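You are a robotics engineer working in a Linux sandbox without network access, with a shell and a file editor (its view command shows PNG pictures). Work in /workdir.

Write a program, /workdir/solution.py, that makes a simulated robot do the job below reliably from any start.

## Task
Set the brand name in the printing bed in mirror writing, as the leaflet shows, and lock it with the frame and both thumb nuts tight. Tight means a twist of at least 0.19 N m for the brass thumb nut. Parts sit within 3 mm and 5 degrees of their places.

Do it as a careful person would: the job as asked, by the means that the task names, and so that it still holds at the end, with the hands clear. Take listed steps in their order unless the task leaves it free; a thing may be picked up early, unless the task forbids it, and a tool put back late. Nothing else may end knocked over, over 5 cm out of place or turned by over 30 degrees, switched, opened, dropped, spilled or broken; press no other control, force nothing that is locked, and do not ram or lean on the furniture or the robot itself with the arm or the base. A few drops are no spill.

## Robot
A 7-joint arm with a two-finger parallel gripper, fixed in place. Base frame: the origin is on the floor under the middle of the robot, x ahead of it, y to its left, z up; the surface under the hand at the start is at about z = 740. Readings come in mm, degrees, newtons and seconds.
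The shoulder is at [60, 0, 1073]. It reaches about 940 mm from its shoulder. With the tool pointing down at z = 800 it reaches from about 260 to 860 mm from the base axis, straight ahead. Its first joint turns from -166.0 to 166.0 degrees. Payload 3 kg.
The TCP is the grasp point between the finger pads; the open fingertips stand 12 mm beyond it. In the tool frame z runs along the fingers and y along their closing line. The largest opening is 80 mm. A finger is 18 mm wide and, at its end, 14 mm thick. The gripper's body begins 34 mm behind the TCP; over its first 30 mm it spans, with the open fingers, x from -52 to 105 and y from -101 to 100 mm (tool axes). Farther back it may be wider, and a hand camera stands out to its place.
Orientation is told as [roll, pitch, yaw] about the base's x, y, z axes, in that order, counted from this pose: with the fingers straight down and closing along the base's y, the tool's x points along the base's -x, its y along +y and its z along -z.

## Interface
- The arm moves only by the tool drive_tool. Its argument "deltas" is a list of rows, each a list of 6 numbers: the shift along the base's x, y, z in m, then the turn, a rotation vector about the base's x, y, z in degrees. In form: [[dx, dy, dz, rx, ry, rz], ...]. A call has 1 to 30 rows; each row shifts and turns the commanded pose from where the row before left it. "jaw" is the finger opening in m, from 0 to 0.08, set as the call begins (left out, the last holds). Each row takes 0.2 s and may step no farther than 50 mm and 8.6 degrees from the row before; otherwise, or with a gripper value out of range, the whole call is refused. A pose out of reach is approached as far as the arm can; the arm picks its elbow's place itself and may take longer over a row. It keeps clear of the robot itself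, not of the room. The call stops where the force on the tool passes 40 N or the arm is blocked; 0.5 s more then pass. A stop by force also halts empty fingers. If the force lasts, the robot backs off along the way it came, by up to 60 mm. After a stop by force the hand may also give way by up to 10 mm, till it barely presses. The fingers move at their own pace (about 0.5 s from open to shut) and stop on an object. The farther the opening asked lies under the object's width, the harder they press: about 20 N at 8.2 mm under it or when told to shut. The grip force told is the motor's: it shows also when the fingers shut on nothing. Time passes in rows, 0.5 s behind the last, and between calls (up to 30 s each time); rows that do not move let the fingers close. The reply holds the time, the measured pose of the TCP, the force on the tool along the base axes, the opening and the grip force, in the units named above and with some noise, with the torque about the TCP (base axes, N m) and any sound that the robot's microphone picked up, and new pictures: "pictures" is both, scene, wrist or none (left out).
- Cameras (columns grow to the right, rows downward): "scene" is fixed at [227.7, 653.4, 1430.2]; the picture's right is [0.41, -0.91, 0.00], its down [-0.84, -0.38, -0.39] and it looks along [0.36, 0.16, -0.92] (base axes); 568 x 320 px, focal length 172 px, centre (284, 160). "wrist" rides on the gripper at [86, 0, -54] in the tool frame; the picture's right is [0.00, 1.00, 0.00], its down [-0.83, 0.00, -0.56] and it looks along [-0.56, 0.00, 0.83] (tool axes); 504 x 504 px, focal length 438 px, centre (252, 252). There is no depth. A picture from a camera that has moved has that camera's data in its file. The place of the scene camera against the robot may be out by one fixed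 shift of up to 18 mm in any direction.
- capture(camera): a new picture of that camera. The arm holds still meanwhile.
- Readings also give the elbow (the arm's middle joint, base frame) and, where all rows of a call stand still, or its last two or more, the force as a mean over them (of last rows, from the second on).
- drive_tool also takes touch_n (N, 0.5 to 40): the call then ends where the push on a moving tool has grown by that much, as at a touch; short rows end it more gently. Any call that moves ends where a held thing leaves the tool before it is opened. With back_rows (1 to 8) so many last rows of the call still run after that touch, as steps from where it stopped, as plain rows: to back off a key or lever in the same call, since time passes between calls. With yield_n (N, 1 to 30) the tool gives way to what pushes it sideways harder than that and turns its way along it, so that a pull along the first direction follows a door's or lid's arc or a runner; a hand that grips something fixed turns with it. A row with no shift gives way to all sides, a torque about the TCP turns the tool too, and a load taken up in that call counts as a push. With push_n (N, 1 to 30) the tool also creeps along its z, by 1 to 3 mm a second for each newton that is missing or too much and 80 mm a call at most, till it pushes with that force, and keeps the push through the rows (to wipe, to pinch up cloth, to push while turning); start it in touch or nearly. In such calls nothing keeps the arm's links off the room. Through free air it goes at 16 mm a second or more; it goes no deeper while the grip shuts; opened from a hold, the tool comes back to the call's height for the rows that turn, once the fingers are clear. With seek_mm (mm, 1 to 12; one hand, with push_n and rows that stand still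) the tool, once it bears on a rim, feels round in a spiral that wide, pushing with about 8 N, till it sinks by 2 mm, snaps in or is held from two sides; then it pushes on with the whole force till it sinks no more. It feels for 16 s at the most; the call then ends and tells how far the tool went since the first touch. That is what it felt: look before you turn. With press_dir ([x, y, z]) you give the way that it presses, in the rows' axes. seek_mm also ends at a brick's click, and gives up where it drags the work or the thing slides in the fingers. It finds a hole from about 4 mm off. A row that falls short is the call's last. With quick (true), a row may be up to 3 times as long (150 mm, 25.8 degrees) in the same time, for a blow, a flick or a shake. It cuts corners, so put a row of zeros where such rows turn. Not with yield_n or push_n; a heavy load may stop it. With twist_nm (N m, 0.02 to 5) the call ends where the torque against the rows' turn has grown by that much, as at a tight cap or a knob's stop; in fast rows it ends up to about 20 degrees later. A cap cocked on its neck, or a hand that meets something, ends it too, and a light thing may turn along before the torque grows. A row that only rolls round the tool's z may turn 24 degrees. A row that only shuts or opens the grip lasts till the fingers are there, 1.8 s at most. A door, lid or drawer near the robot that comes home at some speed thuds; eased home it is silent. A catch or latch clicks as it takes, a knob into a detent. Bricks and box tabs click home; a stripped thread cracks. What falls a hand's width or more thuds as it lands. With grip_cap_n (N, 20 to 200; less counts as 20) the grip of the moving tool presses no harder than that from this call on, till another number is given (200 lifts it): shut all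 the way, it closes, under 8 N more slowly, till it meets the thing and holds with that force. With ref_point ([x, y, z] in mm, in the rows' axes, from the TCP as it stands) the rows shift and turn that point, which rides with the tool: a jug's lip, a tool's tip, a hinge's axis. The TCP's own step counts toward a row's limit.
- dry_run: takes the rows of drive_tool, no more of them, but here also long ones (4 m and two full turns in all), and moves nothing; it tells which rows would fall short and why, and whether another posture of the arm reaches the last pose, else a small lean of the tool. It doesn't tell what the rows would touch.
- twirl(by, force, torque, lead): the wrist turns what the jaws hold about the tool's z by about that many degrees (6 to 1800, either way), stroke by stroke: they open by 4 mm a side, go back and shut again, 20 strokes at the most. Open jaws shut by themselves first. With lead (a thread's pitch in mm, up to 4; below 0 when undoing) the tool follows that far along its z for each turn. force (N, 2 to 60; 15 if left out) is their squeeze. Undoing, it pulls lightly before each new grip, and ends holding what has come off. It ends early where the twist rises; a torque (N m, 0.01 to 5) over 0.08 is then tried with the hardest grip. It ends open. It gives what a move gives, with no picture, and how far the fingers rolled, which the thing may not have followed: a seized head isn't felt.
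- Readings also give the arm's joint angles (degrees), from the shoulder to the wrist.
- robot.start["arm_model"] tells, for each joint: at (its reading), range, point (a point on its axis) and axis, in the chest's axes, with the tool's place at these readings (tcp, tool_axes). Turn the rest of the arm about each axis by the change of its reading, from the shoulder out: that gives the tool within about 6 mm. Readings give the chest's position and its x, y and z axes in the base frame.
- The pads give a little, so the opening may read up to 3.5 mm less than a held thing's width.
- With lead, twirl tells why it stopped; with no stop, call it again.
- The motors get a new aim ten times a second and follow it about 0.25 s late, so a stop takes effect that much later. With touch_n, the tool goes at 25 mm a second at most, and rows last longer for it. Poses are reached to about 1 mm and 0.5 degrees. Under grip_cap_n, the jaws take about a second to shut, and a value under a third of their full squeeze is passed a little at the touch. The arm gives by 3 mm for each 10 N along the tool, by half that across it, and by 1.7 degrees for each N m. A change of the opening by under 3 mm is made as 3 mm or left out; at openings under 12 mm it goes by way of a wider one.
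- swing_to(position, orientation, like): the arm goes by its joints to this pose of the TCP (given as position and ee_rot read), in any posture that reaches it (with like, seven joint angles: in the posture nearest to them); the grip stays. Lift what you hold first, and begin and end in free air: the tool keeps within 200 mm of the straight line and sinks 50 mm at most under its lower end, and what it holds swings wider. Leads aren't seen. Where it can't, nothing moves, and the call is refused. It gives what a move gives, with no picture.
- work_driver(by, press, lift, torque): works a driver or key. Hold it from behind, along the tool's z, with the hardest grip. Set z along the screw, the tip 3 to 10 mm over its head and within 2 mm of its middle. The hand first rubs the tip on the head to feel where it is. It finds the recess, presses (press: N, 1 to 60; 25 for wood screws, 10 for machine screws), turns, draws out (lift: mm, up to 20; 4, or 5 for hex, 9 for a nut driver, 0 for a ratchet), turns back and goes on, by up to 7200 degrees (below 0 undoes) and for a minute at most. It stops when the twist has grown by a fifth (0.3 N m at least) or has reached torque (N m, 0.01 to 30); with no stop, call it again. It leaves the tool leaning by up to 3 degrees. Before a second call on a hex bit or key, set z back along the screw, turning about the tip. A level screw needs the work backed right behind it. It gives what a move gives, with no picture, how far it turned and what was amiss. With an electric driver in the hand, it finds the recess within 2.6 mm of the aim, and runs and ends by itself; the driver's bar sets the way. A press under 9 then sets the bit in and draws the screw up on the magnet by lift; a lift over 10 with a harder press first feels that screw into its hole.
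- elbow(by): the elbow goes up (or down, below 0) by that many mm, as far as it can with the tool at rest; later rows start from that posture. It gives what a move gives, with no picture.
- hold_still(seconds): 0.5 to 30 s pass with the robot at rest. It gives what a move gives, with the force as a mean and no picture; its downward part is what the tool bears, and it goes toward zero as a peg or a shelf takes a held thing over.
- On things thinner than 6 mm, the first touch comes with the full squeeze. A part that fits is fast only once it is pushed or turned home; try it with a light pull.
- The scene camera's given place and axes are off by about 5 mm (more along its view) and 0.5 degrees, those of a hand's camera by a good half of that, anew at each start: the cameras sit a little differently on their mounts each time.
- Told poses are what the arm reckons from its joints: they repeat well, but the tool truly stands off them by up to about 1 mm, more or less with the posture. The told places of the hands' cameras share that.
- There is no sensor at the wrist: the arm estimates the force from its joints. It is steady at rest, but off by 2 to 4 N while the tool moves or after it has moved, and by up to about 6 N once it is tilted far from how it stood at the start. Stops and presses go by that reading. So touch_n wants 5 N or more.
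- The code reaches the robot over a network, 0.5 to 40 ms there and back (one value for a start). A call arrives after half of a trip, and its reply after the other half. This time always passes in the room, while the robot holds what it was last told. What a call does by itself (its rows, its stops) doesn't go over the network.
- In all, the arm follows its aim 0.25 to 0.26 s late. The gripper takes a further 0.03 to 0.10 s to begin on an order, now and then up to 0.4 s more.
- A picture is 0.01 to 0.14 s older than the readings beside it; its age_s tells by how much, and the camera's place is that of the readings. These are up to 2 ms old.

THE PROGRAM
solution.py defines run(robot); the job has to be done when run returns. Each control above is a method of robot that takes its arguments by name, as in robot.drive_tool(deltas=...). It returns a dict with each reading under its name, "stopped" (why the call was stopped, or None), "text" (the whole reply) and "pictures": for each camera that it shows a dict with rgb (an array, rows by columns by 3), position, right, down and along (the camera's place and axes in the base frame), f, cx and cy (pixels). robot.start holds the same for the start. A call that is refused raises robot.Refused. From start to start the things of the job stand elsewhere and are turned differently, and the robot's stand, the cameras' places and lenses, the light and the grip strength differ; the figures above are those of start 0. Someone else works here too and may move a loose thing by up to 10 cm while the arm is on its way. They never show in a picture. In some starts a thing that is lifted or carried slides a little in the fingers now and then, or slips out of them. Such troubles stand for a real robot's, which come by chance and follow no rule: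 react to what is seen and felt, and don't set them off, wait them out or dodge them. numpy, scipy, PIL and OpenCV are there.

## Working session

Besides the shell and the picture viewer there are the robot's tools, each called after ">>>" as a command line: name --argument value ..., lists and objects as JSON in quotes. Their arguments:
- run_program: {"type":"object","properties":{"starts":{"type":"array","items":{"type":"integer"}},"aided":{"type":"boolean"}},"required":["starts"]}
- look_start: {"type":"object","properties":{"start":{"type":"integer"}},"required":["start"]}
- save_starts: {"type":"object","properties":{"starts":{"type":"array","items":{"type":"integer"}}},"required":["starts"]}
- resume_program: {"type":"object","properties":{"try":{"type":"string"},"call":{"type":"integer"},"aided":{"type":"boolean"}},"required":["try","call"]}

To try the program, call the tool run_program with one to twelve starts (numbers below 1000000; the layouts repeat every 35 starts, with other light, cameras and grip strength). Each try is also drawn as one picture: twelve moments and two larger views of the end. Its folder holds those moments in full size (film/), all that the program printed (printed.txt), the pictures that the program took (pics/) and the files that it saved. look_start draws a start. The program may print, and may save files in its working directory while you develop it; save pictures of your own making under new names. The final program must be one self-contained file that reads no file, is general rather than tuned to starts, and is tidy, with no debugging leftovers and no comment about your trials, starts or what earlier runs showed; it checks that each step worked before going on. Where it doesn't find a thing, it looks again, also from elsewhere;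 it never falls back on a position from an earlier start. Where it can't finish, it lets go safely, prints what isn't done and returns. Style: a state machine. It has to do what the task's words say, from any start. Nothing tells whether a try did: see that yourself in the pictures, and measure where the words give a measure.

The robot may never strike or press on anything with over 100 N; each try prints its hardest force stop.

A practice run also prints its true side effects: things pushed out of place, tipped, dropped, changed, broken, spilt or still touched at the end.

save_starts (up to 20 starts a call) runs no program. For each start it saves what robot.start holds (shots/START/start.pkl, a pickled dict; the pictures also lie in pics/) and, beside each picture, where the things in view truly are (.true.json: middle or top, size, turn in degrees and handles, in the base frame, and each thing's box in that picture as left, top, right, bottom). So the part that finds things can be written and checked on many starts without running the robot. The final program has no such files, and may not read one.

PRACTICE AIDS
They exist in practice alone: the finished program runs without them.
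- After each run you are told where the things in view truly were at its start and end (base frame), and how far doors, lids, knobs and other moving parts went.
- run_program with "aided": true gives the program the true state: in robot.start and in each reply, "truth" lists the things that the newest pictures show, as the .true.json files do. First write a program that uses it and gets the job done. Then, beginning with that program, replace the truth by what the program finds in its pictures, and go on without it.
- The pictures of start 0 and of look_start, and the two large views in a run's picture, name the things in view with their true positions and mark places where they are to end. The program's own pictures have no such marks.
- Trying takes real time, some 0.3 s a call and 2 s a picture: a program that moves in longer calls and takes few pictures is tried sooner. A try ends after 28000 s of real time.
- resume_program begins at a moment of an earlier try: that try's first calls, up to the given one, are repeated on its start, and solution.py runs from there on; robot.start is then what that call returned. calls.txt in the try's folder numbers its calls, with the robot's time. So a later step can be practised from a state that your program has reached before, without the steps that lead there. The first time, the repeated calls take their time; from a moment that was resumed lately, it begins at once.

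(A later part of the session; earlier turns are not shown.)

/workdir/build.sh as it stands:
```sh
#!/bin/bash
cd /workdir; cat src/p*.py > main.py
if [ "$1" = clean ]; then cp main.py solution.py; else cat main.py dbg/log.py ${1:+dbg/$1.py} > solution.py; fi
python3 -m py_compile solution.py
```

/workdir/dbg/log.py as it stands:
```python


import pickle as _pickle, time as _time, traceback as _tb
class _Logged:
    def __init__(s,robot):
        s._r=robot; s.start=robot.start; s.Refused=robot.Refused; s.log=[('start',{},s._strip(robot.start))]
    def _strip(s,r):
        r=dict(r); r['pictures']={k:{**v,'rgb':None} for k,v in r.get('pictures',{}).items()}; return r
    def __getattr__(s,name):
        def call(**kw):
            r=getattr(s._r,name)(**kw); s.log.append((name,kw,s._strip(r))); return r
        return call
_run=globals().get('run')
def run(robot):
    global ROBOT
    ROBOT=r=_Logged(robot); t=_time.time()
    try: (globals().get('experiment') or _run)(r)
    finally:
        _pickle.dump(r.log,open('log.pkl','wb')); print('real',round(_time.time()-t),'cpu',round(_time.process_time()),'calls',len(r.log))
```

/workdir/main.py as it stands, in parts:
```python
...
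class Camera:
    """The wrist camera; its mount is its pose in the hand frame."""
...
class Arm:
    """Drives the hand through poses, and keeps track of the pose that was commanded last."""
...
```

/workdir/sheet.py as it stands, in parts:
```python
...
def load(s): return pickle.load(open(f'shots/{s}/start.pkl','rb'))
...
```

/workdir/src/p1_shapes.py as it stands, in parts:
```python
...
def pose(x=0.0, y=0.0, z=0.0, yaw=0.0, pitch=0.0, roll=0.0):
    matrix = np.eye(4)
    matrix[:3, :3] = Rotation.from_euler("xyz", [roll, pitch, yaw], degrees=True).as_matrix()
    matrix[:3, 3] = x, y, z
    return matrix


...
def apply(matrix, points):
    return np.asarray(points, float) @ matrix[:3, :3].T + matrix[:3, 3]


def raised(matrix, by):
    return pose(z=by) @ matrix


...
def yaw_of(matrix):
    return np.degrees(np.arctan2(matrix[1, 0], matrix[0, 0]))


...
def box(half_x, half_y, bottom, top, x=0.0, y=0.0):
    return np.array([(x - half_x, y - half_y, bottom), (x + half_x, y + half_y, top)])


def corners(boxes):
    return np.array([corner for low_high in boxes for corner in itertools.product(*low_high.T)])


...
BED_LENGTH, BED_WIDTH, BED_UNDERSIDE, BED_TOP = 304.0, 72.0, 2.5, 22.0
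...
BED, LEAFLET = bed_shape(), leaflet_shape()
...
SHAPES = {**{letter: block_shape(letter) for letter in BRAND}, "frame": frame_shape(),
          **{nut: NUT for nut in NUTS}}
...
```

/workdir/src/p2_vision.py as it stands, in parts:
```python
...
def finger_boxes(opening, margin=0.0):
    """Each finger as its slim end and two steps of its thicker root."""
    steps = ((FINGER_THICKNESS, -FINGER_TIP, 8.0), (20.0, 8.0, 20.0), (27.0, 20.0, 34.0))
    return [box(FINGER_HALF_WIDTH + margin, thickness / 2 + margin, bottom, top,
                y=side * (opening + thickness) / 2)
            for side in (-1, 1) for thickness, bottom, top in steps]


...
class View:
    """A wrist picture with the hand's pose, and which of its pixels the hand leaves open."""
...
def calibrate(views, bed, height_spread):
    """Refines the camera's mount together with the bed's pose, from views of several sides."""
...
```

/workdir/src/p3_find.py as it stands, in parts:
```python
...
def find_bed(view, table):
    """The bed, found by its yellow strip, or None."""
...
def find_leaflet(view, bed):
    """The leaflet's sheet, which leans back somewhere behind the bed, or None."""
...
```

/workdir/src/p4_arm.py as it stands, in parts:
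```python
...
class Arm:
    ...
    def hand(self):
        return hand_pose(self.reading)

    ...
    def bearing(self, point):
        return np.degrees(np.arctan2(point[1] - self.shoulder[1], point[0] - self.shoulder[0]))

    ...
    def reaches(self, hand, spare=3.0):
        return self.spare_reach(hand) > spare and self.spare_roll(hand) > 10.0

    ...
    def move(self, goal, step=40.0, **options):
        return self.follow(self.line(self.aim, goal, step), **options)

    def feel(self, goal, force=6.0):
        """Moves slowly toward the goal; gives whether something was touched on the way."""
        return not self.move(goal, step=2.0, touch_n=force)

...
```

View /workdir/start0/pics/000_wrist.png

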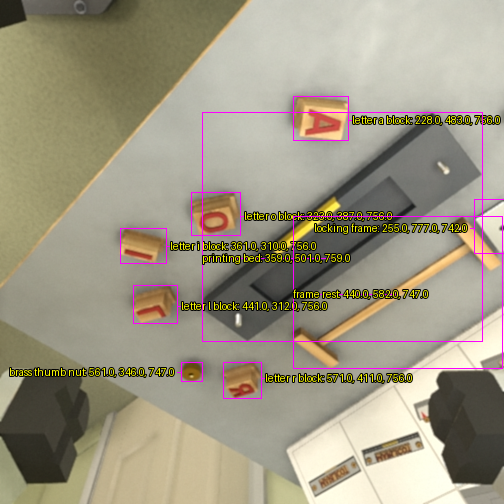

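```bash
cd /workdir; ls runs/009_start8/pics | head; head -20 runs/009_start8/calls.txt; python3 -c "
import pickle,json
d=pickle.load(open('runs/009_start8/bed0.pkl','rb'))
print(d.keys()); print(d['text']); print({k:v for k,v in d['pictures']['wrist'].items() if k!='rgb'}); print(json.dumps(d['truth'])[:1500])
d=pickle.load(open('shots/0/start.pkl','rb')); print(d['arm_model'])
from main import *
class R: start=d
a=Arm(R); print(a.shoulder,a.span,a.tool_length,a.wrist_offset,a.roll_middle,a.roll_range); print(Camera(d).mount.round(3))
"; python3 tab.py | tail -36 | cut -c1-420
```

```text
000_scene.json
000_scene.png
000_wrist.json
000_wrist.png
001_wrist.json
001_wrist.png
002_wrist.json
002_wrist.png
004_wrist.json
004_wrist.png
1 2.3 s drive_tool
2 5.2 s drive_tool
3 8.6 s drive_tool
4 10.5 s drive_tool
5 13.8 s drive_tool
6 14.5 s drive_tool
7 16.4 s drive_tool
8 18.4 s drive_tool
9 20.5 s drive_tool
10 22.6 s drive_tool
11 23.4 s elbow
12 24.1 s drive_tool
13 27.3 s drive_tool
14 29.2 s drive_tool
15 31.3 s drive_tool
16 33.4 s drive_tool
17 34.2 s elbow
18 37.0 s drive_tool
19 39.0 s drive_tool
20 40.5 s drive_tool
dict_keys(['stopped', 'text', 't', 'position', 'ee_rot', 'force', 'mean force', 'moment', 'grip_width', 'grip_force', 'joint angles', 'elbow', "joints allow a turn about the tool's z of", 'chest position', 'chest axes', 'truth', 'pictures'])
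t: 2.3
position: [378.2, 546.8, 994.2]
ee_rot: [0.0, 19.8, -34.9]
force: [-2.6, 1.0, -2.2]
mean force: [-2.06, 1.32, -1.69]
moment: [-0.09, -0.2, 0.0]
grip_width: 80.0
grip_force: 0.0
joint angles: [56.8, 19.1, -1.8, 105.3, 24.2, 58.1, 76.5]
elbow: [161.9, 150.0, 1345.0]
joints allow a turn about the tool's z of: [40.0, -330.0]
chest position: [-0.2, -0.0, 1073.0]
chest axes: [[1.0, 0.0, 0.0], [0.0, 1.0, 0.0], [0.0, 0.0, 1.0]]
{'position': array([ 325.5,  582.1, 1075.1]), 'right': array([ 5.719e-01,  8.204e-01, -2.000e-04]), 'down': array([ 0.7948, -0.554 ,  0.2476]), 'along': array([ 0.203 , -0.1417, -0.9689]), 'f': 437.5, 'cx': 252.0, 'cy': 252.0, 'age_s': 0.025}
[{"name": "letter m block", "centre": [297.0, 488.0, 756.0], "size": [30.0, 44.0, 32.0], "yaw": -151.0, "tilt": 0, "foot_top_z": [740.0, 772.0]}, {"name": "letter a block", "centre": [210.0, 502.0, 756.0], "size": [26.0, 44.0, 32.0], "yaw": 138.0, "tilt": 0, "foot_top_z": [740.0, 772.0]}, {"name": "letter r block", "centre": [366.0, 430.0, 756.0], "size": [23.0, 44.0, 32.0], "yaw": 67.0, "tilt": 0, "foot_top_z": [740.0, 772.0]}, {"name": "letter l block", "centre": [595.0, 411.0, 756.0], "size": [20.0, 44.0, 32.0], "yaw": -108.0, "tilt": 0, "foot_top_z": [740.0, 772.0]}, {"name": "letter i block", "centre": [353.0, 350.0, 756.0], "size": [13.0, 44.0, 32.0], "yaw": -140.0, "tilt": 0, "foot_top_z": [740.0, 772.0]}, {"name": "letter c block", "centre": [348.0, 829.0, 756.0], "size": [22.0, 44.0, 32.0], "yaw": 21.0, "tilt": 0, "foot_top_z": [740.0, 772.0]}, {"name": "letter o block", "centre": [509.0, 340.0, 756.0], "size": [24.0, 44.0, 32.0], "yaw": -38.0, "tilt": 0, "foot_top_z": [740.0, 772.0]}, {"name": "letter t block", "centre": [217.0, 730.0, 756.0], "size": [21.0, 44.0, 32.0], "yaw": 119.0, "tilt": 0, "foot_top_z":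 [740.0, 772.0]}, {"name": "locking frame", "centre": [485.0, 583.0, 756.0], "size": [292.0, 56.0, 5.0], "yaw": -42.0, "tilt": 0, "foot_top_z": [754.0, 759.0]}, {"name": "brass thumb nut", "centre": [147.0, 667.0, 747.0], "size": [25.0, 25.0, 14.0], "yaw": -168.0, "tilt": 0, "foot_top_z": [740.0, 754.0]}, {"name": "brass thumb nut", "centre": [648.0, 450.0, 747.
{'at': [71.56, -17.86, 1.06, 136.82, 0.27, 60.97, 72.3], 'range': [[-164.0, 164.0], [-99.0, 99.0], [-164.0, 164.0], [6.0, 174.0], [-164.0, 164.0], [-33.0, 179.0], [-209.0, 119.0]], 'point': [[60.0, 0.0, 0.0], [60.0, 0.0, 0.0], [29.3, -91.9, 300.8], [52.7, -17.0, 326.1], [166.0, 341.5, 212.3], [166.0, 341.5, 212.3], [192.7, 425.4, 105.4]], 'axis': [[0.0, 0.0, 1.0], [-0.9486, 0.3164, 0.0], [-0.097, -0.291, 0.9518], [-0.954, 0.2997, -0.0057], [0.2648, 0.8339, -0.4843], [-0.9534, 0.3018, -0.0015], [0.0018, 0.0006, -1.0]], 'slides': [False, False, False, False, False, False, False], 'tcp': [192.9, 425.5, 5.4], 'tool_axes': [[-1.0, -0.0023, -0.0018], [-0.0023, 1.0, 0.0006], [0.0018, 0.0006, -1.0]]}
[ 6.0000e+01 -1.0000e-01  1.0731e+03] 719.4469828451182 206.99882 87.96992962716067 -45.0 328.0
[[-2.0000e-03  8.2700e-01  5.6200e-01 -8.6807e+01]
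 [ 1.0000e+00  1.0000e-03  2.0000e-03 -1.0480e+00]
 [ 1.0000e-03  5.6200e-01 -8.2700e-01  5.4552e+01]
 [ 0.0000e+00  0.0000e+00  0.0000e+00  1.0000e+00]]
   bed [324.0, 536.0, 759.0] -45.0 [304.0, 72.0, 38.0]
   m(-54,-120,756,y-102) a(-258,63,756,y-109) r(253,109,756,y43) l(204,-169,756,y-98) i(235,-83,756,y-35) c(-125,-104,756,y-134) o(8,-90,756,y31) t(88,-112,756,y126) frame(18,157,756,y-5) nut(-239,-160,747,y-44) nut(254,39,747,y53) rest(18,157,747,y-5)
== 22 [479.8, 171.8, 1036.3] [-0.1, 0.1, 0.0] scene [ 229.  -480.8 1445.8] 239.0 (320, 568, 3) wf 437.5 chest [-0.1, 0.1, 1072.9]
   NO BED [('letter m block', [266.0, 552.0, 756.0], -137.0), ('letter a block', [263.0, 428.0, 756.0], 100.0), ('letter r block', [467.0, 315.0, 756.0], 10.0), ('letter l block', [601.0, 379.0, 756.0], -38.0), ('letter i block', [569.0, 404.0, 756.0], 125.0), ('letter c block', [207.0, 689.0, 756.0], -45.0), ('letter o block', [392.0, 408.0, 756.0], 114.0), ('letter t block', [388.0, 814.0, 756.0], -55.0), ('locking
== 23 [389.6, 128.6, 1056.1] [0.0, 0.0, -0.1] scene [  51.8  636.5 1433.3] 233.3 (320, 568, 3) wf 437.5 chest [-0.1, 0.2, 1073.0]
   bed [508.0, 200.0, 759.0] -90.0 [304.0, 72.0, 38.0]
   m(-371,-150,756,y-93) a(-253,-25,756,y-165) r(294,41,756,y-147) l(224,81,756,y41) i(170,-132,756,y-176) c(-5,-105,756,y19) o(277,-35,756,y-11) t(-80,-115,756,y134) frame(-63,105,756,y-5) nut(-185,-133,747,y-91) nut(271,196,747,y132) rest(-63,105,747,y-5)
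== 24 [407.6, 77.7, 1090.1] [0.0, -0.1, 0.1] scene [  70.1 -498.6 1282.4] 173.3 (320, 568, 3) wf 437.5 chest [0.0, -0.2, 1073.2]
   bed [608.0, 150.0, 759.0] -90.0 [304.0, 72.0, 38.0]
   m(-112,-83,756,y-37) a(-367,-39,756,y-89) r(290,-103,756,y-19) l(62,-109,756,y121) i(240,53,756,y18) c(-185,-42,756,y-175) o(149,-82,756,y-109) t(-251,-114,756,y-20) frame(-8,128,756,y-9) nut(-246,108,747,y-41) nut(281,-39,747,y-119)
== 25 [480.4, 99.3, 1036.7] [0.0, 0.0, 0.0] scene [ 391.4 -487.8 1434.5] 204.4 (320, 568, 3) wf 437.5 chest [0.1, 0.2, 1073.1]
   NO BED [('letter m block', [76.0, 621.0, 756.0], -94.0), ('letter a block', [195.0, 697.0, 756.0], -128.0), ('letter r block', [331.0, 147.0, 756.0], -17.0), ('letter l block', [405.0, 212.0, 756.0], 17.0), ('letter i block', [208.0, 248.0, 756.0], 74.0), ('letter c block', [172.0, 316.0, 756.0], -134.0), ('letter o block', [182.0, 416.0, 756.0], 73.0), ('letter t block', [-27.0, 637.0, 756.0], 0.0), ('locking fra
== 26 [491.6, 219.4, 984.0] [0.0, 0.0, 0.1] scene [  57.9  509.8 1432.5] 171.6 (320, 568, 3) wf 437.5 chest [-0.1, -0.0, 1072.8]
   NO BED [('letter m block', [54.0, 689.0, 756.0], 176.0), ('letter a block', [-73.0, 643.0, 756.0], 58.0), ('letter r block', [463.0, 409.0, 756.0], 82.0), ('letter l block', [376.0, 378.0, 756.0], -106.0), ('letter i block', [528.0, 518.0, 756.0], 135.0), ('letter c block', [233.0, 421.0, 756.0], -170.0), ('letter o block', [158.0, 442.0, 756.0], 53.0), ('letter t block', [98.0, 506.0, 756.0], 3.0), ('locking fram
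== 27 [478.1, -55.8, 1049.3] [0.0, 0.0, -0.1] scene [  70.1 -648.4 1442.4] 185.7 (320, 568, 3) wf 437.5 chest [0.2, -0.0, 1073.1]
   NO BED [('letter m block', [621.0, 183.0, 756.0], -12.0), ('letter a block', [609.0, 284.0, 756.0], -7.0), ('letter r block', [563.0, 216.0, 756.0], 2.0), ('letter l block', [592.0, 34.0, 756.0], -175.0), ('letter i block', [552.0, 136.0, 756.0], -96.0), ('letter c block', [550.0, 361.0, 756.0], -26.0), ('letter o block', [706.0, -10.0, 756.0], -66.0), ('letter t block', [718.0, 541.0, 756.0], -133.0), ('locking f
== 28 [404.7, 386.6, 999.9] [0.0, 0.0, -0.1] scene [  61.   503.6 1271.8] 194.6 (320, 568, 3) wf 437.5 chest [0.1, 0.1, 1072.9]
   bed [359.0, 501.0, 759.0] -45.0 [304.0, 72.0, 38.0]
   m(-280,-64,756,y-121) a(-7,-109,756,y-164) r(248,60,756,y-32) l(315,-78,756,y-19) i(116,-124,756,y42) c(-141,-89,756,y-177) o(286,206,756,y58) t(-194,105,756,y-70) frame(64,137,756,y-164) nut(-167,163,747,y103) nut(226,-147,747,y-72) rest(66,107,747,y9) leaflet(-6,336,873,y-1)
== 29 [502.2, -39.3, 1032.2] [0.0, 0.0, 0.0] scene [ 224.6 -479.9 1283.4] 256.5 (320, 568, 3) wf 437.5 chest [0.1, -0.1, 1073.1]
   NO BED [('letter m block', [294.0, 374.0, 756.0], -98.0), ('letter a block', [210.0, 373.0, 756.0], -45.0), ('letter r block', [396.0, 275.0, 756.0], 57.0), ('letter l block', [283.0, 303.0, 756.0], -137.0), ('letter i block', [453.0, 162.0, 756.0], -95.0), ('letter c block', [166.0, 744.0, 756.0], -17.0), ('letter o block', [557.0, 346.0, 756.0], 84.0), ('letter t block', [86.0, 785.0, 756.0], 47.0), ('locking fr
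== 30 [298.3, 413.3, 1016.6] [0.0, 0.0, 0.0] scene [ 398.2  638.9 1271.6] 173.0 (320, 568, 3) wf 437.5 chest [-0.0, -0.1, 1073.1]
   bed [324.0, 536.0, 759.0] -45.0 [304.0, 72.0, 38.0]
   m(-284,-39,756,y-114) a(-74,185,756,y-84) r(170,185,756,y169) l(202,-59,756,y-166) i(260,-132,756,y152) c(-221,-126,756,y109) o(127,-158,756,y-9) t(-288,24,756,y8) frame(163,86,751,y-1,T17) nut(75,-119,747,y-68) nut(21,-154,747,y83) rest(-1,115,747,y0)
== 31 [411.5, 257.1, 1038.8] [0.0, 0.0, 0.0] scene [ 233.  -639.7 1436.1] 199.0 (320, 568, 3) wf 437.5 chest [-0.1, -0.2, 1073.1]
   bed [394.0, 536.0, 759.0] -45.0 [304.0, 72.0, 38.0]
   m(-375,-65,756,y55) a(-201,-37,756,y-27) r(215,91,756,y86) l(279,77,756,y-165) i(105,-152,756,y2) c(-44,-105,756,y25) o(224,-40,756,y-156) t(-314,-11,756,y-176) frame(-18,145,756,y176) nut(267,155,747,y12)
== 32 [206.1, 481.0, 1017.9] [0.0, 0.0, 0.0] scene [ 224.5  646.2 1269.3] 219.5 (320, 568, 3) wf 437.5 chest [-0.1, 0.1, 1073.0]
   bed [394.0, 536.0, 759.0] -45.0 [304.0, 72.0, 38.0]
   m(-269,-71,756,y167) a(-222,91,756,y108) r(178,-85,756,y18) l(117,-143,756,y-26) i(102,-75,756,y145) c(-28,-147,756,y-162) o(246,-62,756,y60) t(-319,32,756,y125) frame(-64,158,756,y-1) nut(-245,170,747,y-119) nut(235,49,747,y-142) rest(-42,126,747,y4)
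== 33 [447.6, 258.2, 987.4] [0.0, -0.1, 0.1] scene [ 226.8  504.4 1430. ] 211.9 (320, 568, 3) wf 437.5 chest [0.0, -0.0, 1073.0]
   bed [359.0, 501.0, 759.0] -45.0 [304.0, 72.0, 38.0]
   m(-245,16,756,y-90) a(-288,-112,756,y-96) r(-52,-158,756,y147) l(272,-151,756,y-84) i(168,130,756,y-45) c(-337,112,756,y-115) o(230,-59,756,y133) t(-28,-83,756,y64) frame(-88,162,751,y-180,T17) nut(-158,-159,747,y-96) nut(195,4,747,y11) rest(0,115,747,y0)
== 34 [163.5, 454.3, 1051.5] [0.0, 0.0, 0.0] scene [ 390.4  639.7 1433.7] 198.3 (320, 568, 3) wf 437.5 chest [-0.1, 0.0, 1073.1]
   bed [288.0, 430.0, 759.0] -45.0 [304.0, 72.0, 38.0]
   m(-222,-105,756,y-79) a(-401,33,756,y144) r(29,-94,756,y-174) l(34,-160,756,y96) i(291,149,756,y138) c(-270,107,756,y-70) o(288,-61,756,y121) t(-62,-153,756,y81) frame(-11,95,756,y-174) nut(-137,-140,747,y-160) nut(115,-161,747,y40) rest(-14,112,747,y2) pour cone(-439,-90,758,y-90) corner post(-450,10,775,y0)
```

```bash
cd /workdir; cat > src/p5_scene.py <<'EOF'
# ---------------------------------------------------------------------------------------------
# What stands on the table, and room for the hand
# ---------------------------------------------------------------------------------------------

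HAND_BOXES = [box(46, 101, 34, 100, x=6), box(34, 24, 34, 100, x=-74),
              box(52, 52, 100, 160), box(75, 75, 160, 290)]


def filled(boxes, spacing=(5.0, 5.0, 10.0)):
    """A grid of points through each of the boxes."""
    grids = [np.meshgrid(*(np.linspace(a, b, int(np.ceil((b - a) / step)) + 1)
                           for a, b, step in zip(low, high, spacing))) for low, high in boxes]
    return np.vstack([np.stack(grid, -1).reshape(-1, 3) for grid in grids])


def gap(boxes, place, points, enough=40.0):
    """The least distance from the points to the boxes at this pose, up to what is enough."""
    local = apply(inv(place), points)
    least = enough
    for low, high in boxes:
        outside = np.maximum(np.maximum(low - local, local - high), 0)
        least = min(least, np.sqrt(np.einsum("ij,ij->i", outside, outside).min(initial=np.inf)))
    return least


class Scene:
    def __init__(self, table):
        self.table = table
        self.bed = self.leaflet = None
        self.parts = {}
        self.clutter = np.empty((0, 3))

    def obstacles(self, without=()):
        """Points through everything that is known to stand on the table."""
        things = [(BED, self.bed), (LEAFLET, self.leaflet)]
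        things += [(SHAPES[name], place) for name, place in self.parts.items()
                   if name not in without]
        return np.vstack([self.clutter] + [apply(place, filled(shape.boxes))
                                           for shape, place in things if place is not None])

    def room(self, hand, opening, obstacles):
        """The room that the fingers and the rest of the hand have at this pose."""
        near = obstacles[norm(obstacles[:, :2] - hand[:2, 3], axis=1) < 300]
        over_table = apply(hand, corners(HAND_BOXES))[:, 2].min() - self.table
        return gap(finger_boxes(opening), hand, near), min(gap(HAND_BOXES, hand, near), over_table)


EOF
cat > dbg/collect.py <<'EOF'
def experiment(robot):
    arm=Arm(robot); cam=Camera(robot.start); sc=Scene(740.)
    def look(target,dist,yaws,pitches,tag):
        obs=sc.obstacles()
        for pitch,yaw in itertools.product(pitches,yaws):
            h=pose(yaw=yaw,pitch=pitch); h[:3,3]=target-apply(h@cam.mount,[0,-0.05*dist,dist])
            if arm.reaches(h,10) and min(sc.room(h,80,obs))>30 and norm(h[:2,3]-arm.shoulder[:2])>230:
                ok=arm.move(h,picture=True,jaw=0.08); print(tag,len(robot.log)-1,ok,pitch,round(yaw),h[:3,3].round(),arm.reading['joint angles'])
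                return View(arm.reading,cam)
        print(tag,'no view')
    b=arm.bearing(arm.hand[:3,3])
    arm.move(raised(arm.hand,1090-arm.hand[2,3]))
    for d in (0,35,-35,70,-70):
        a=np.radians(b+d); t=np.array([60+560*np.cos(a),560*np.sin(a),740.])
        v=look(t,470,[b+d],[10],'scan'); sc.bed=find_bed(v,740.)
        if sc.bed is not None: break
    by=yaw_of(sc.bed)
    v=look(apply(sc.bed,[0,260,80]),520,[by+90],[-10,0],'leaf'); sc.leaflet=find_leaflet(v,sc.bed)
    print('leaflet',None if sc.leaflet is None else ((inv(sc.bed)@sc.leaflet)[:3,3].round(1),round(yaw_of(inv(sc.bed)@sc.leaflet),1)))
    vs=[look(apply(sc.bed,[0,0,22]),330,[by+y],[10,0,-10],'cal') for y in (20,100,180)]
    f=calibrate(vs,sc.bed,4); sc.bed=f.pose; print('cal',f.pose[:3,3].round(2),f.matched,(inv(cam.told_mount)@cam.mount)[:3,3].round(2))
    h=sc.bed@pose(107,0,BED_TOP+12,180)
    arm.move(raised(h,100),jaw=0.0); arm.move(raised(h,12)); t=arm.feel(raised(h,-10),5)
    z=arm.hand[2,3]-12-BED_TOP; print('touch',t,z)
    arm.move(raised(h,90)); sc.table=z; sc.bed[2,3]=z
    for x in (60,-100):
        arm.move(sc.bed@pose(x,0,100,180),picture=True,jaw=0.08); vs.append(View(arm.reading,cam)); print('close',len(robot.log)-1)
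    f=calibrate(vs,sc.bed,0); sc.bed=f.pose; print('cal',f.pose[:3,3].round(2),f.matched,(inv(cam.told_mount)@cam.mount)[:3,3].round(2))
    arm.move(raised(arm.aim,200))
    for y,xs in ((-60,(-400,-240,-80,80,240)),(110,(240,80,-80,-240,-400))):
        for x in xs:
            t=apply(sc.bed,[x,y,15]); look(t,400,[arm.bearing(t)],[20,10,0,-10,-20],'survey')
EOF
./build.sh collect
```

```text
(no output)
```

>>> run_program --starts '[0,27]' --aided true

```text
start 0: the program ran to its end; ended at 42 s after 23 calls; force stops 0; side effects: none; picture: runs/010_start0/film.png
truly, at the start (base frame, mm): letter m block middle [156.0, 732.0, 756.0], turned 19.0 degrees; letter a block middle [228.0, 483.0, 756.0], turned -6.0 degrees; letter r block middle [571.0, 411.0, 756.0], turned 25.0 degrees; letter l block middle [441.0, 312.0, 756.0], turned -161.0 degrees; letter i block middle [361.0, 310.0, 756.0], turned 163.0 degrees; letter c block middle [104.0, 632.0, 756.0], turned -132.0 degrees; letter o block middle [323.0, 387.0, 756.0], turned 13.0 degrees; letter t block middle [107.0, 784.0, 756.0], turned -106.0 degrees; locking frame middle [255.0, 777.0, 742.0], turned -47.0 degrees; brass thumb nut middle [227.0, 660.0, 747.0], turned 20.0 degrees; brass thumb nut middle [561.0, 346.0, 747.0], turned -141.0 degrees; printing bed middle [359.0, 501.0, 759.0], turned -45.0 degrees; frame rest middle [440.0, 582.0, 747.0], turned -45.0 degrees
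truly, at the end (base frame, mm): letter m block middle [156.0, 732.0, 756.0], turned 19.0 degrees; letter a block middle [228.0, 483.0, 756.0], turned -6.0 degrees; letter r block middle [571.0, 411.0, 756.0], turned 25.0 degrees; letter l block middle [441.0, 312.0, 756.0], turned -161.0 degrees; letter i block middle [361.0, 310.0, 756.0], turned 163.0 degrees; letter c block middle [104.0, 632.0, 756.0], turned -132.0 degrees; letter o block middle [323.0, 387.0, 756.0], turned 13.0 degrees; letter t block middle [107.0, 784.0, 756.0], turned -106.0 degrees; locking frame middle [255.0, 777.0, 742.0], turned -47.0 degrees; brass thumb nut middle [227.0, 660.0, 747.0], turned 20.0 degrees; brass thumb nut middle [561.0, 346.0, 747.0], turned -141.0 degrees; corner post middle [48.0, 826.0, 775.0], turned -45.0 degrees; corner post middle [104.0, 882.0, 775.0], turned -45.0 degrees; pour cone middle [-16.0, 748.0, 758.0], turned -135.0 degrees; corner post middle [-9.0, 882.0, 775.0], turned -45.0 degrees; corner post middle [48.0, 939.0, 775.0], turned -45.0 degrees
scan 2 True 10 73 [ 198.  444. 1109.] [77.0, -10.1, -4.1, 122.5, -0.6, 77.3, 0.7]
leaf 3 True -10 45 [ 365.  504. 1173.] [67.8, -1.2, -8.1, 107.6, -2.9, 64.0, 15.6]
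leaflet (array([ 77. , 235.3,   3.6]), np.float64(5.8))
cal 4 True 10 -25 [ 317.  516. 1002.] [73.5, 9.5, -13.0, 117.2, 14.9, 55.2, 76.8]
cal 5 True 10 55 [ 331.  460. 1002.] [66.7, 7.3, -7.7, 118.1, 2.0, 64.5, 2.9]
cal 6 True 10 135 [ 388.  465. 1002.] [60.0, 9.0, -2.8, 117.4, -11.2, 56.5, -71.3]
cal [358.98 501.49 741.08] 0.8142957252978276 [-1.14  2.29  2.33]
touch True 740.5
close 11
close 12
cal [359.09 501.54 740.5 ] 0.7554545454545455 [-1.32  3.51  2.83]
survey 14 True 10 92 [  35.  667. 1061.] [89.4, 28.9, 3.5, 77.7, -1.3, 83.2, 1.0]
survey 15 True 20 82 [ 143.  609. 1069.] [83.8, 25.4, -2.1, 81.0, 0.9, 93.4, -0.5]
survey 16 True 20 69 [ 251.  497. 1069.] [75.4, 9.9, -7.0, 103.6, 1.1, 86.6, -0.9]
survey 17 True 20 52 [ 360.  387. 1069.] [65.9, 2.5, -13.8, 113.2, 0.6, 84.5, -0.2]
survey 18 True 20 34 [ 469.  279. 1069.] [55.4, 3.4, -21.5, 112.3, 1.1, 84.3, -0.5]
survey 19 True 20 37 [ 589.  398. 1069.] [50.8, 39.1, -22.5, 61.7, 12.1, 101.5, -5.9]
survey 20 True 20 50 [ 479.  508. 1069.] [61.0, 37.2, -16.6, 63.6, 8.7, 100.3, -4.2]
survey 21 True 10 63 [ 346.  570. 1061.] [74.6, 23.0, -13.6, 87.5, 5.4, 80.2, -2.8]
survey 22 True 10 75 [ 246.  677. 1061.] [79.2, 38.2, -7.2, 63.0, 4.3, 89.1, -1.6]
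survey 23 True 0 84 [ 139.  737. 1043.] [87.4, 38.4, -5.4, 66.8, 3.7, 74.8, -1.7]
real 43 cpu 2 calls 24

start 27: the program ran to its end; ended at 42 s after 24 calls; force stops 0; side effects: none; picture: runs/010_start27/film.png
truly, at the start (base frame, mm): letter m block middle [621.0, 183.0, 756.0], turned -12.0 degrees; letter a block middle [609.0, 284.0, 756.0], turned -7.0 degrees; letter r block middle [563.0, 216.0, 756.0], turned 2.0 degrees; letter l block middle [592.0, 34.0, 756.0], turned -175.0 degrees; letter i block middle [552.0, 136.0, 756.0], turned -96.0 degrees; letter c block middle [550.0, 361.0, 756.0], turned -26.0 degrees; letter o block middle [706.0, -10.0, 756.0], turned -66.0 degrees; letter t block middle [718.0, 541.0, 756.0], turned -133.0 degrees; locking frame middle [841.0, 346.0, 755.0], turned 100.0 degrees; brass thumb nut middle [676.0, 444.0, 747.0], turned -28.0 degrees; brass thumb nut middle [741.0, -65.0, 747.0], turned -31.0 degrees
truly, at the end (base frame, mm): letter m block middle [621.0, 183.0, 756.0], turned -12.0 degrees; letter a block middle [609.0, 284.0, 756.0], turned -7.0 degrees; letter r block middle [563.0, 216.0, 756.0], turned 2.0 degrees; letter l block middle [592.0, 34.0, 756.0], turned -175.0 degrees; letter i block middle [552.0, 136.0, 756.0], turned -96.0 degrees; letter c block middle [550.0, 361.0, 756.0], turned -26.0 degrees; letter o block middle [706.0, -10.0, 756.0], turned -66.0 degrees; letter t block middle [718.0, 541.0, 756.0], turned -133.0 degrees; locking frame middle [841.0, 346.0, 755.0], turned 100.0 degrees; brass thumb nut middle [676.0, 444.0, 747.0], turned -28.0 degrees; corner post middle [718.0, 650.0, 775.0], turned -90.0 degrees; pour cone middle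 [618.0, 640.0, 758.0], turned 180.0 degrees; corner post middle [798.0, 650.0, 775.0], turned -90.0 degrees; corner post middle [718.0, 730.0, 775.0], turned -90.0 degrees; corner post middle [798.0, 730.0, 775.0], turned -90.0 degrees; doughnut pattern middle [618.0, 735.0, 749.0], turned 180.0 degrees
scan 2 True 10 -8 [ 520.  -63. 1109.] [-7.1, -10.0, -0.6, 122.4, -0.1, 77.4, -0.2]
scan 3 True 10 27 [ 473.  213. 1109.] [10.0, -10.4, 16.3, 122.4, 2.8, 77.5, -2.5]
leaf 4 True -10 0 [ 719.  200. 1166.] [8.1, 18.1, 11.6, 83.3, -7.3, 69.7, 20.8]
leaflet (array([ 48.5, 228.2,   5.6]), np.float64(-5.3))
cal 5 True 10 -70 [692. 243. 995.] [13.5, 26.6, 6.2, 93.3, 8.4, 60.6, 85.3]
cal 6 True 10 10 [664. 193. 995.] [5.4, 25.2, 14.2, 94.2, -4.9, 71.3, 11.0]
cal 7 True 10 90 [709. 157. 995.] [-1.5, 28.2, 21.2, 91.9, -21.2, 66.4, -62.8]
cal [707.84 199.65 734.52] 0.8380281690140845 [-1.2  -0.67 -0.9 ]
touch True 740.1
close 12
close 13
cal [707.94 199.53 740.1 ] 0.7895454545454546 [-0.48  3.17 -6.2 ]
survey 15 True 0 46 [ 564.  515. 1036.] [29.9, 35.2, 22.0, 75.5, -13.4, 71.7, 6.9]
survey 16 True 10 37 [ 593.  399. 1053.] [22.2, 30.0, 19.2, 79.0, -8.9, 82.7, 5.0]
survey 17 True 20 25 [ 633.  273. 1060.] [15.0, 31.0, 14.4, 74.6, -6.2, 95.1, 3.8]
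survey 18 True 20 12 [ 632.  117. 1060.] [4.2, 19.8, 8.6, 91.0, -2.5, 89.4, 1.5]
survey 19 True 20 -4 [ 632.  -39. 1060.] [-5.0, 17.7, 1.3, 93.9, -0.3, 88.4, 0.2]
survey 20 True 10 -3 [ 749.  -36. 1053.] [-4.1, 34.7, 1.5, 69.7, -0.8, 85.9, 0.2]
survey 21 True 10 9 [ 750.  109. 1053.] [5.2, 36.8, 5.7, 66.3, -3.2, 87.1, 1.9]
survey 22 True 0 20 [ 706.  239. 1036.] [9.7, 27.1, 13.1, 86.8, -6.3, 66.8, 3.7]
survey 23 True 0 30 [ 715.  380. 1036.] [21.1, 43.8, 15.2, 59.8, -10.6, 77.6, 4.4]
survey 24 True -10 38 [ 688.  497. 1011.] [28.3, 47.4, 16.9, 60.4, -13.6, 63.7, 5.3]
real 44 cpu 2 calls 25
```

```bash
cd /workdir; python3 - <<'EOF'
s=open('dbg/log.py').read()
s=s.replace("import pickle as _pickle, time as _time, traceback as _tb","""import pickle as _pickle, time as _time, traceback as _tb, builtins as _b
def say(*a):
    with open('say.txt','a') as f: _b.print(f'[{len(ROBOT.log)-1}]',*a,file=f)""")
open('dbg/log.py','w').write(s)
s=open('dbg/collect.py').read().replace('print(','say(')
open('dbg/collect.py','w').write(s)
EOF
./build.sh collect
```

```text
(no output)
```

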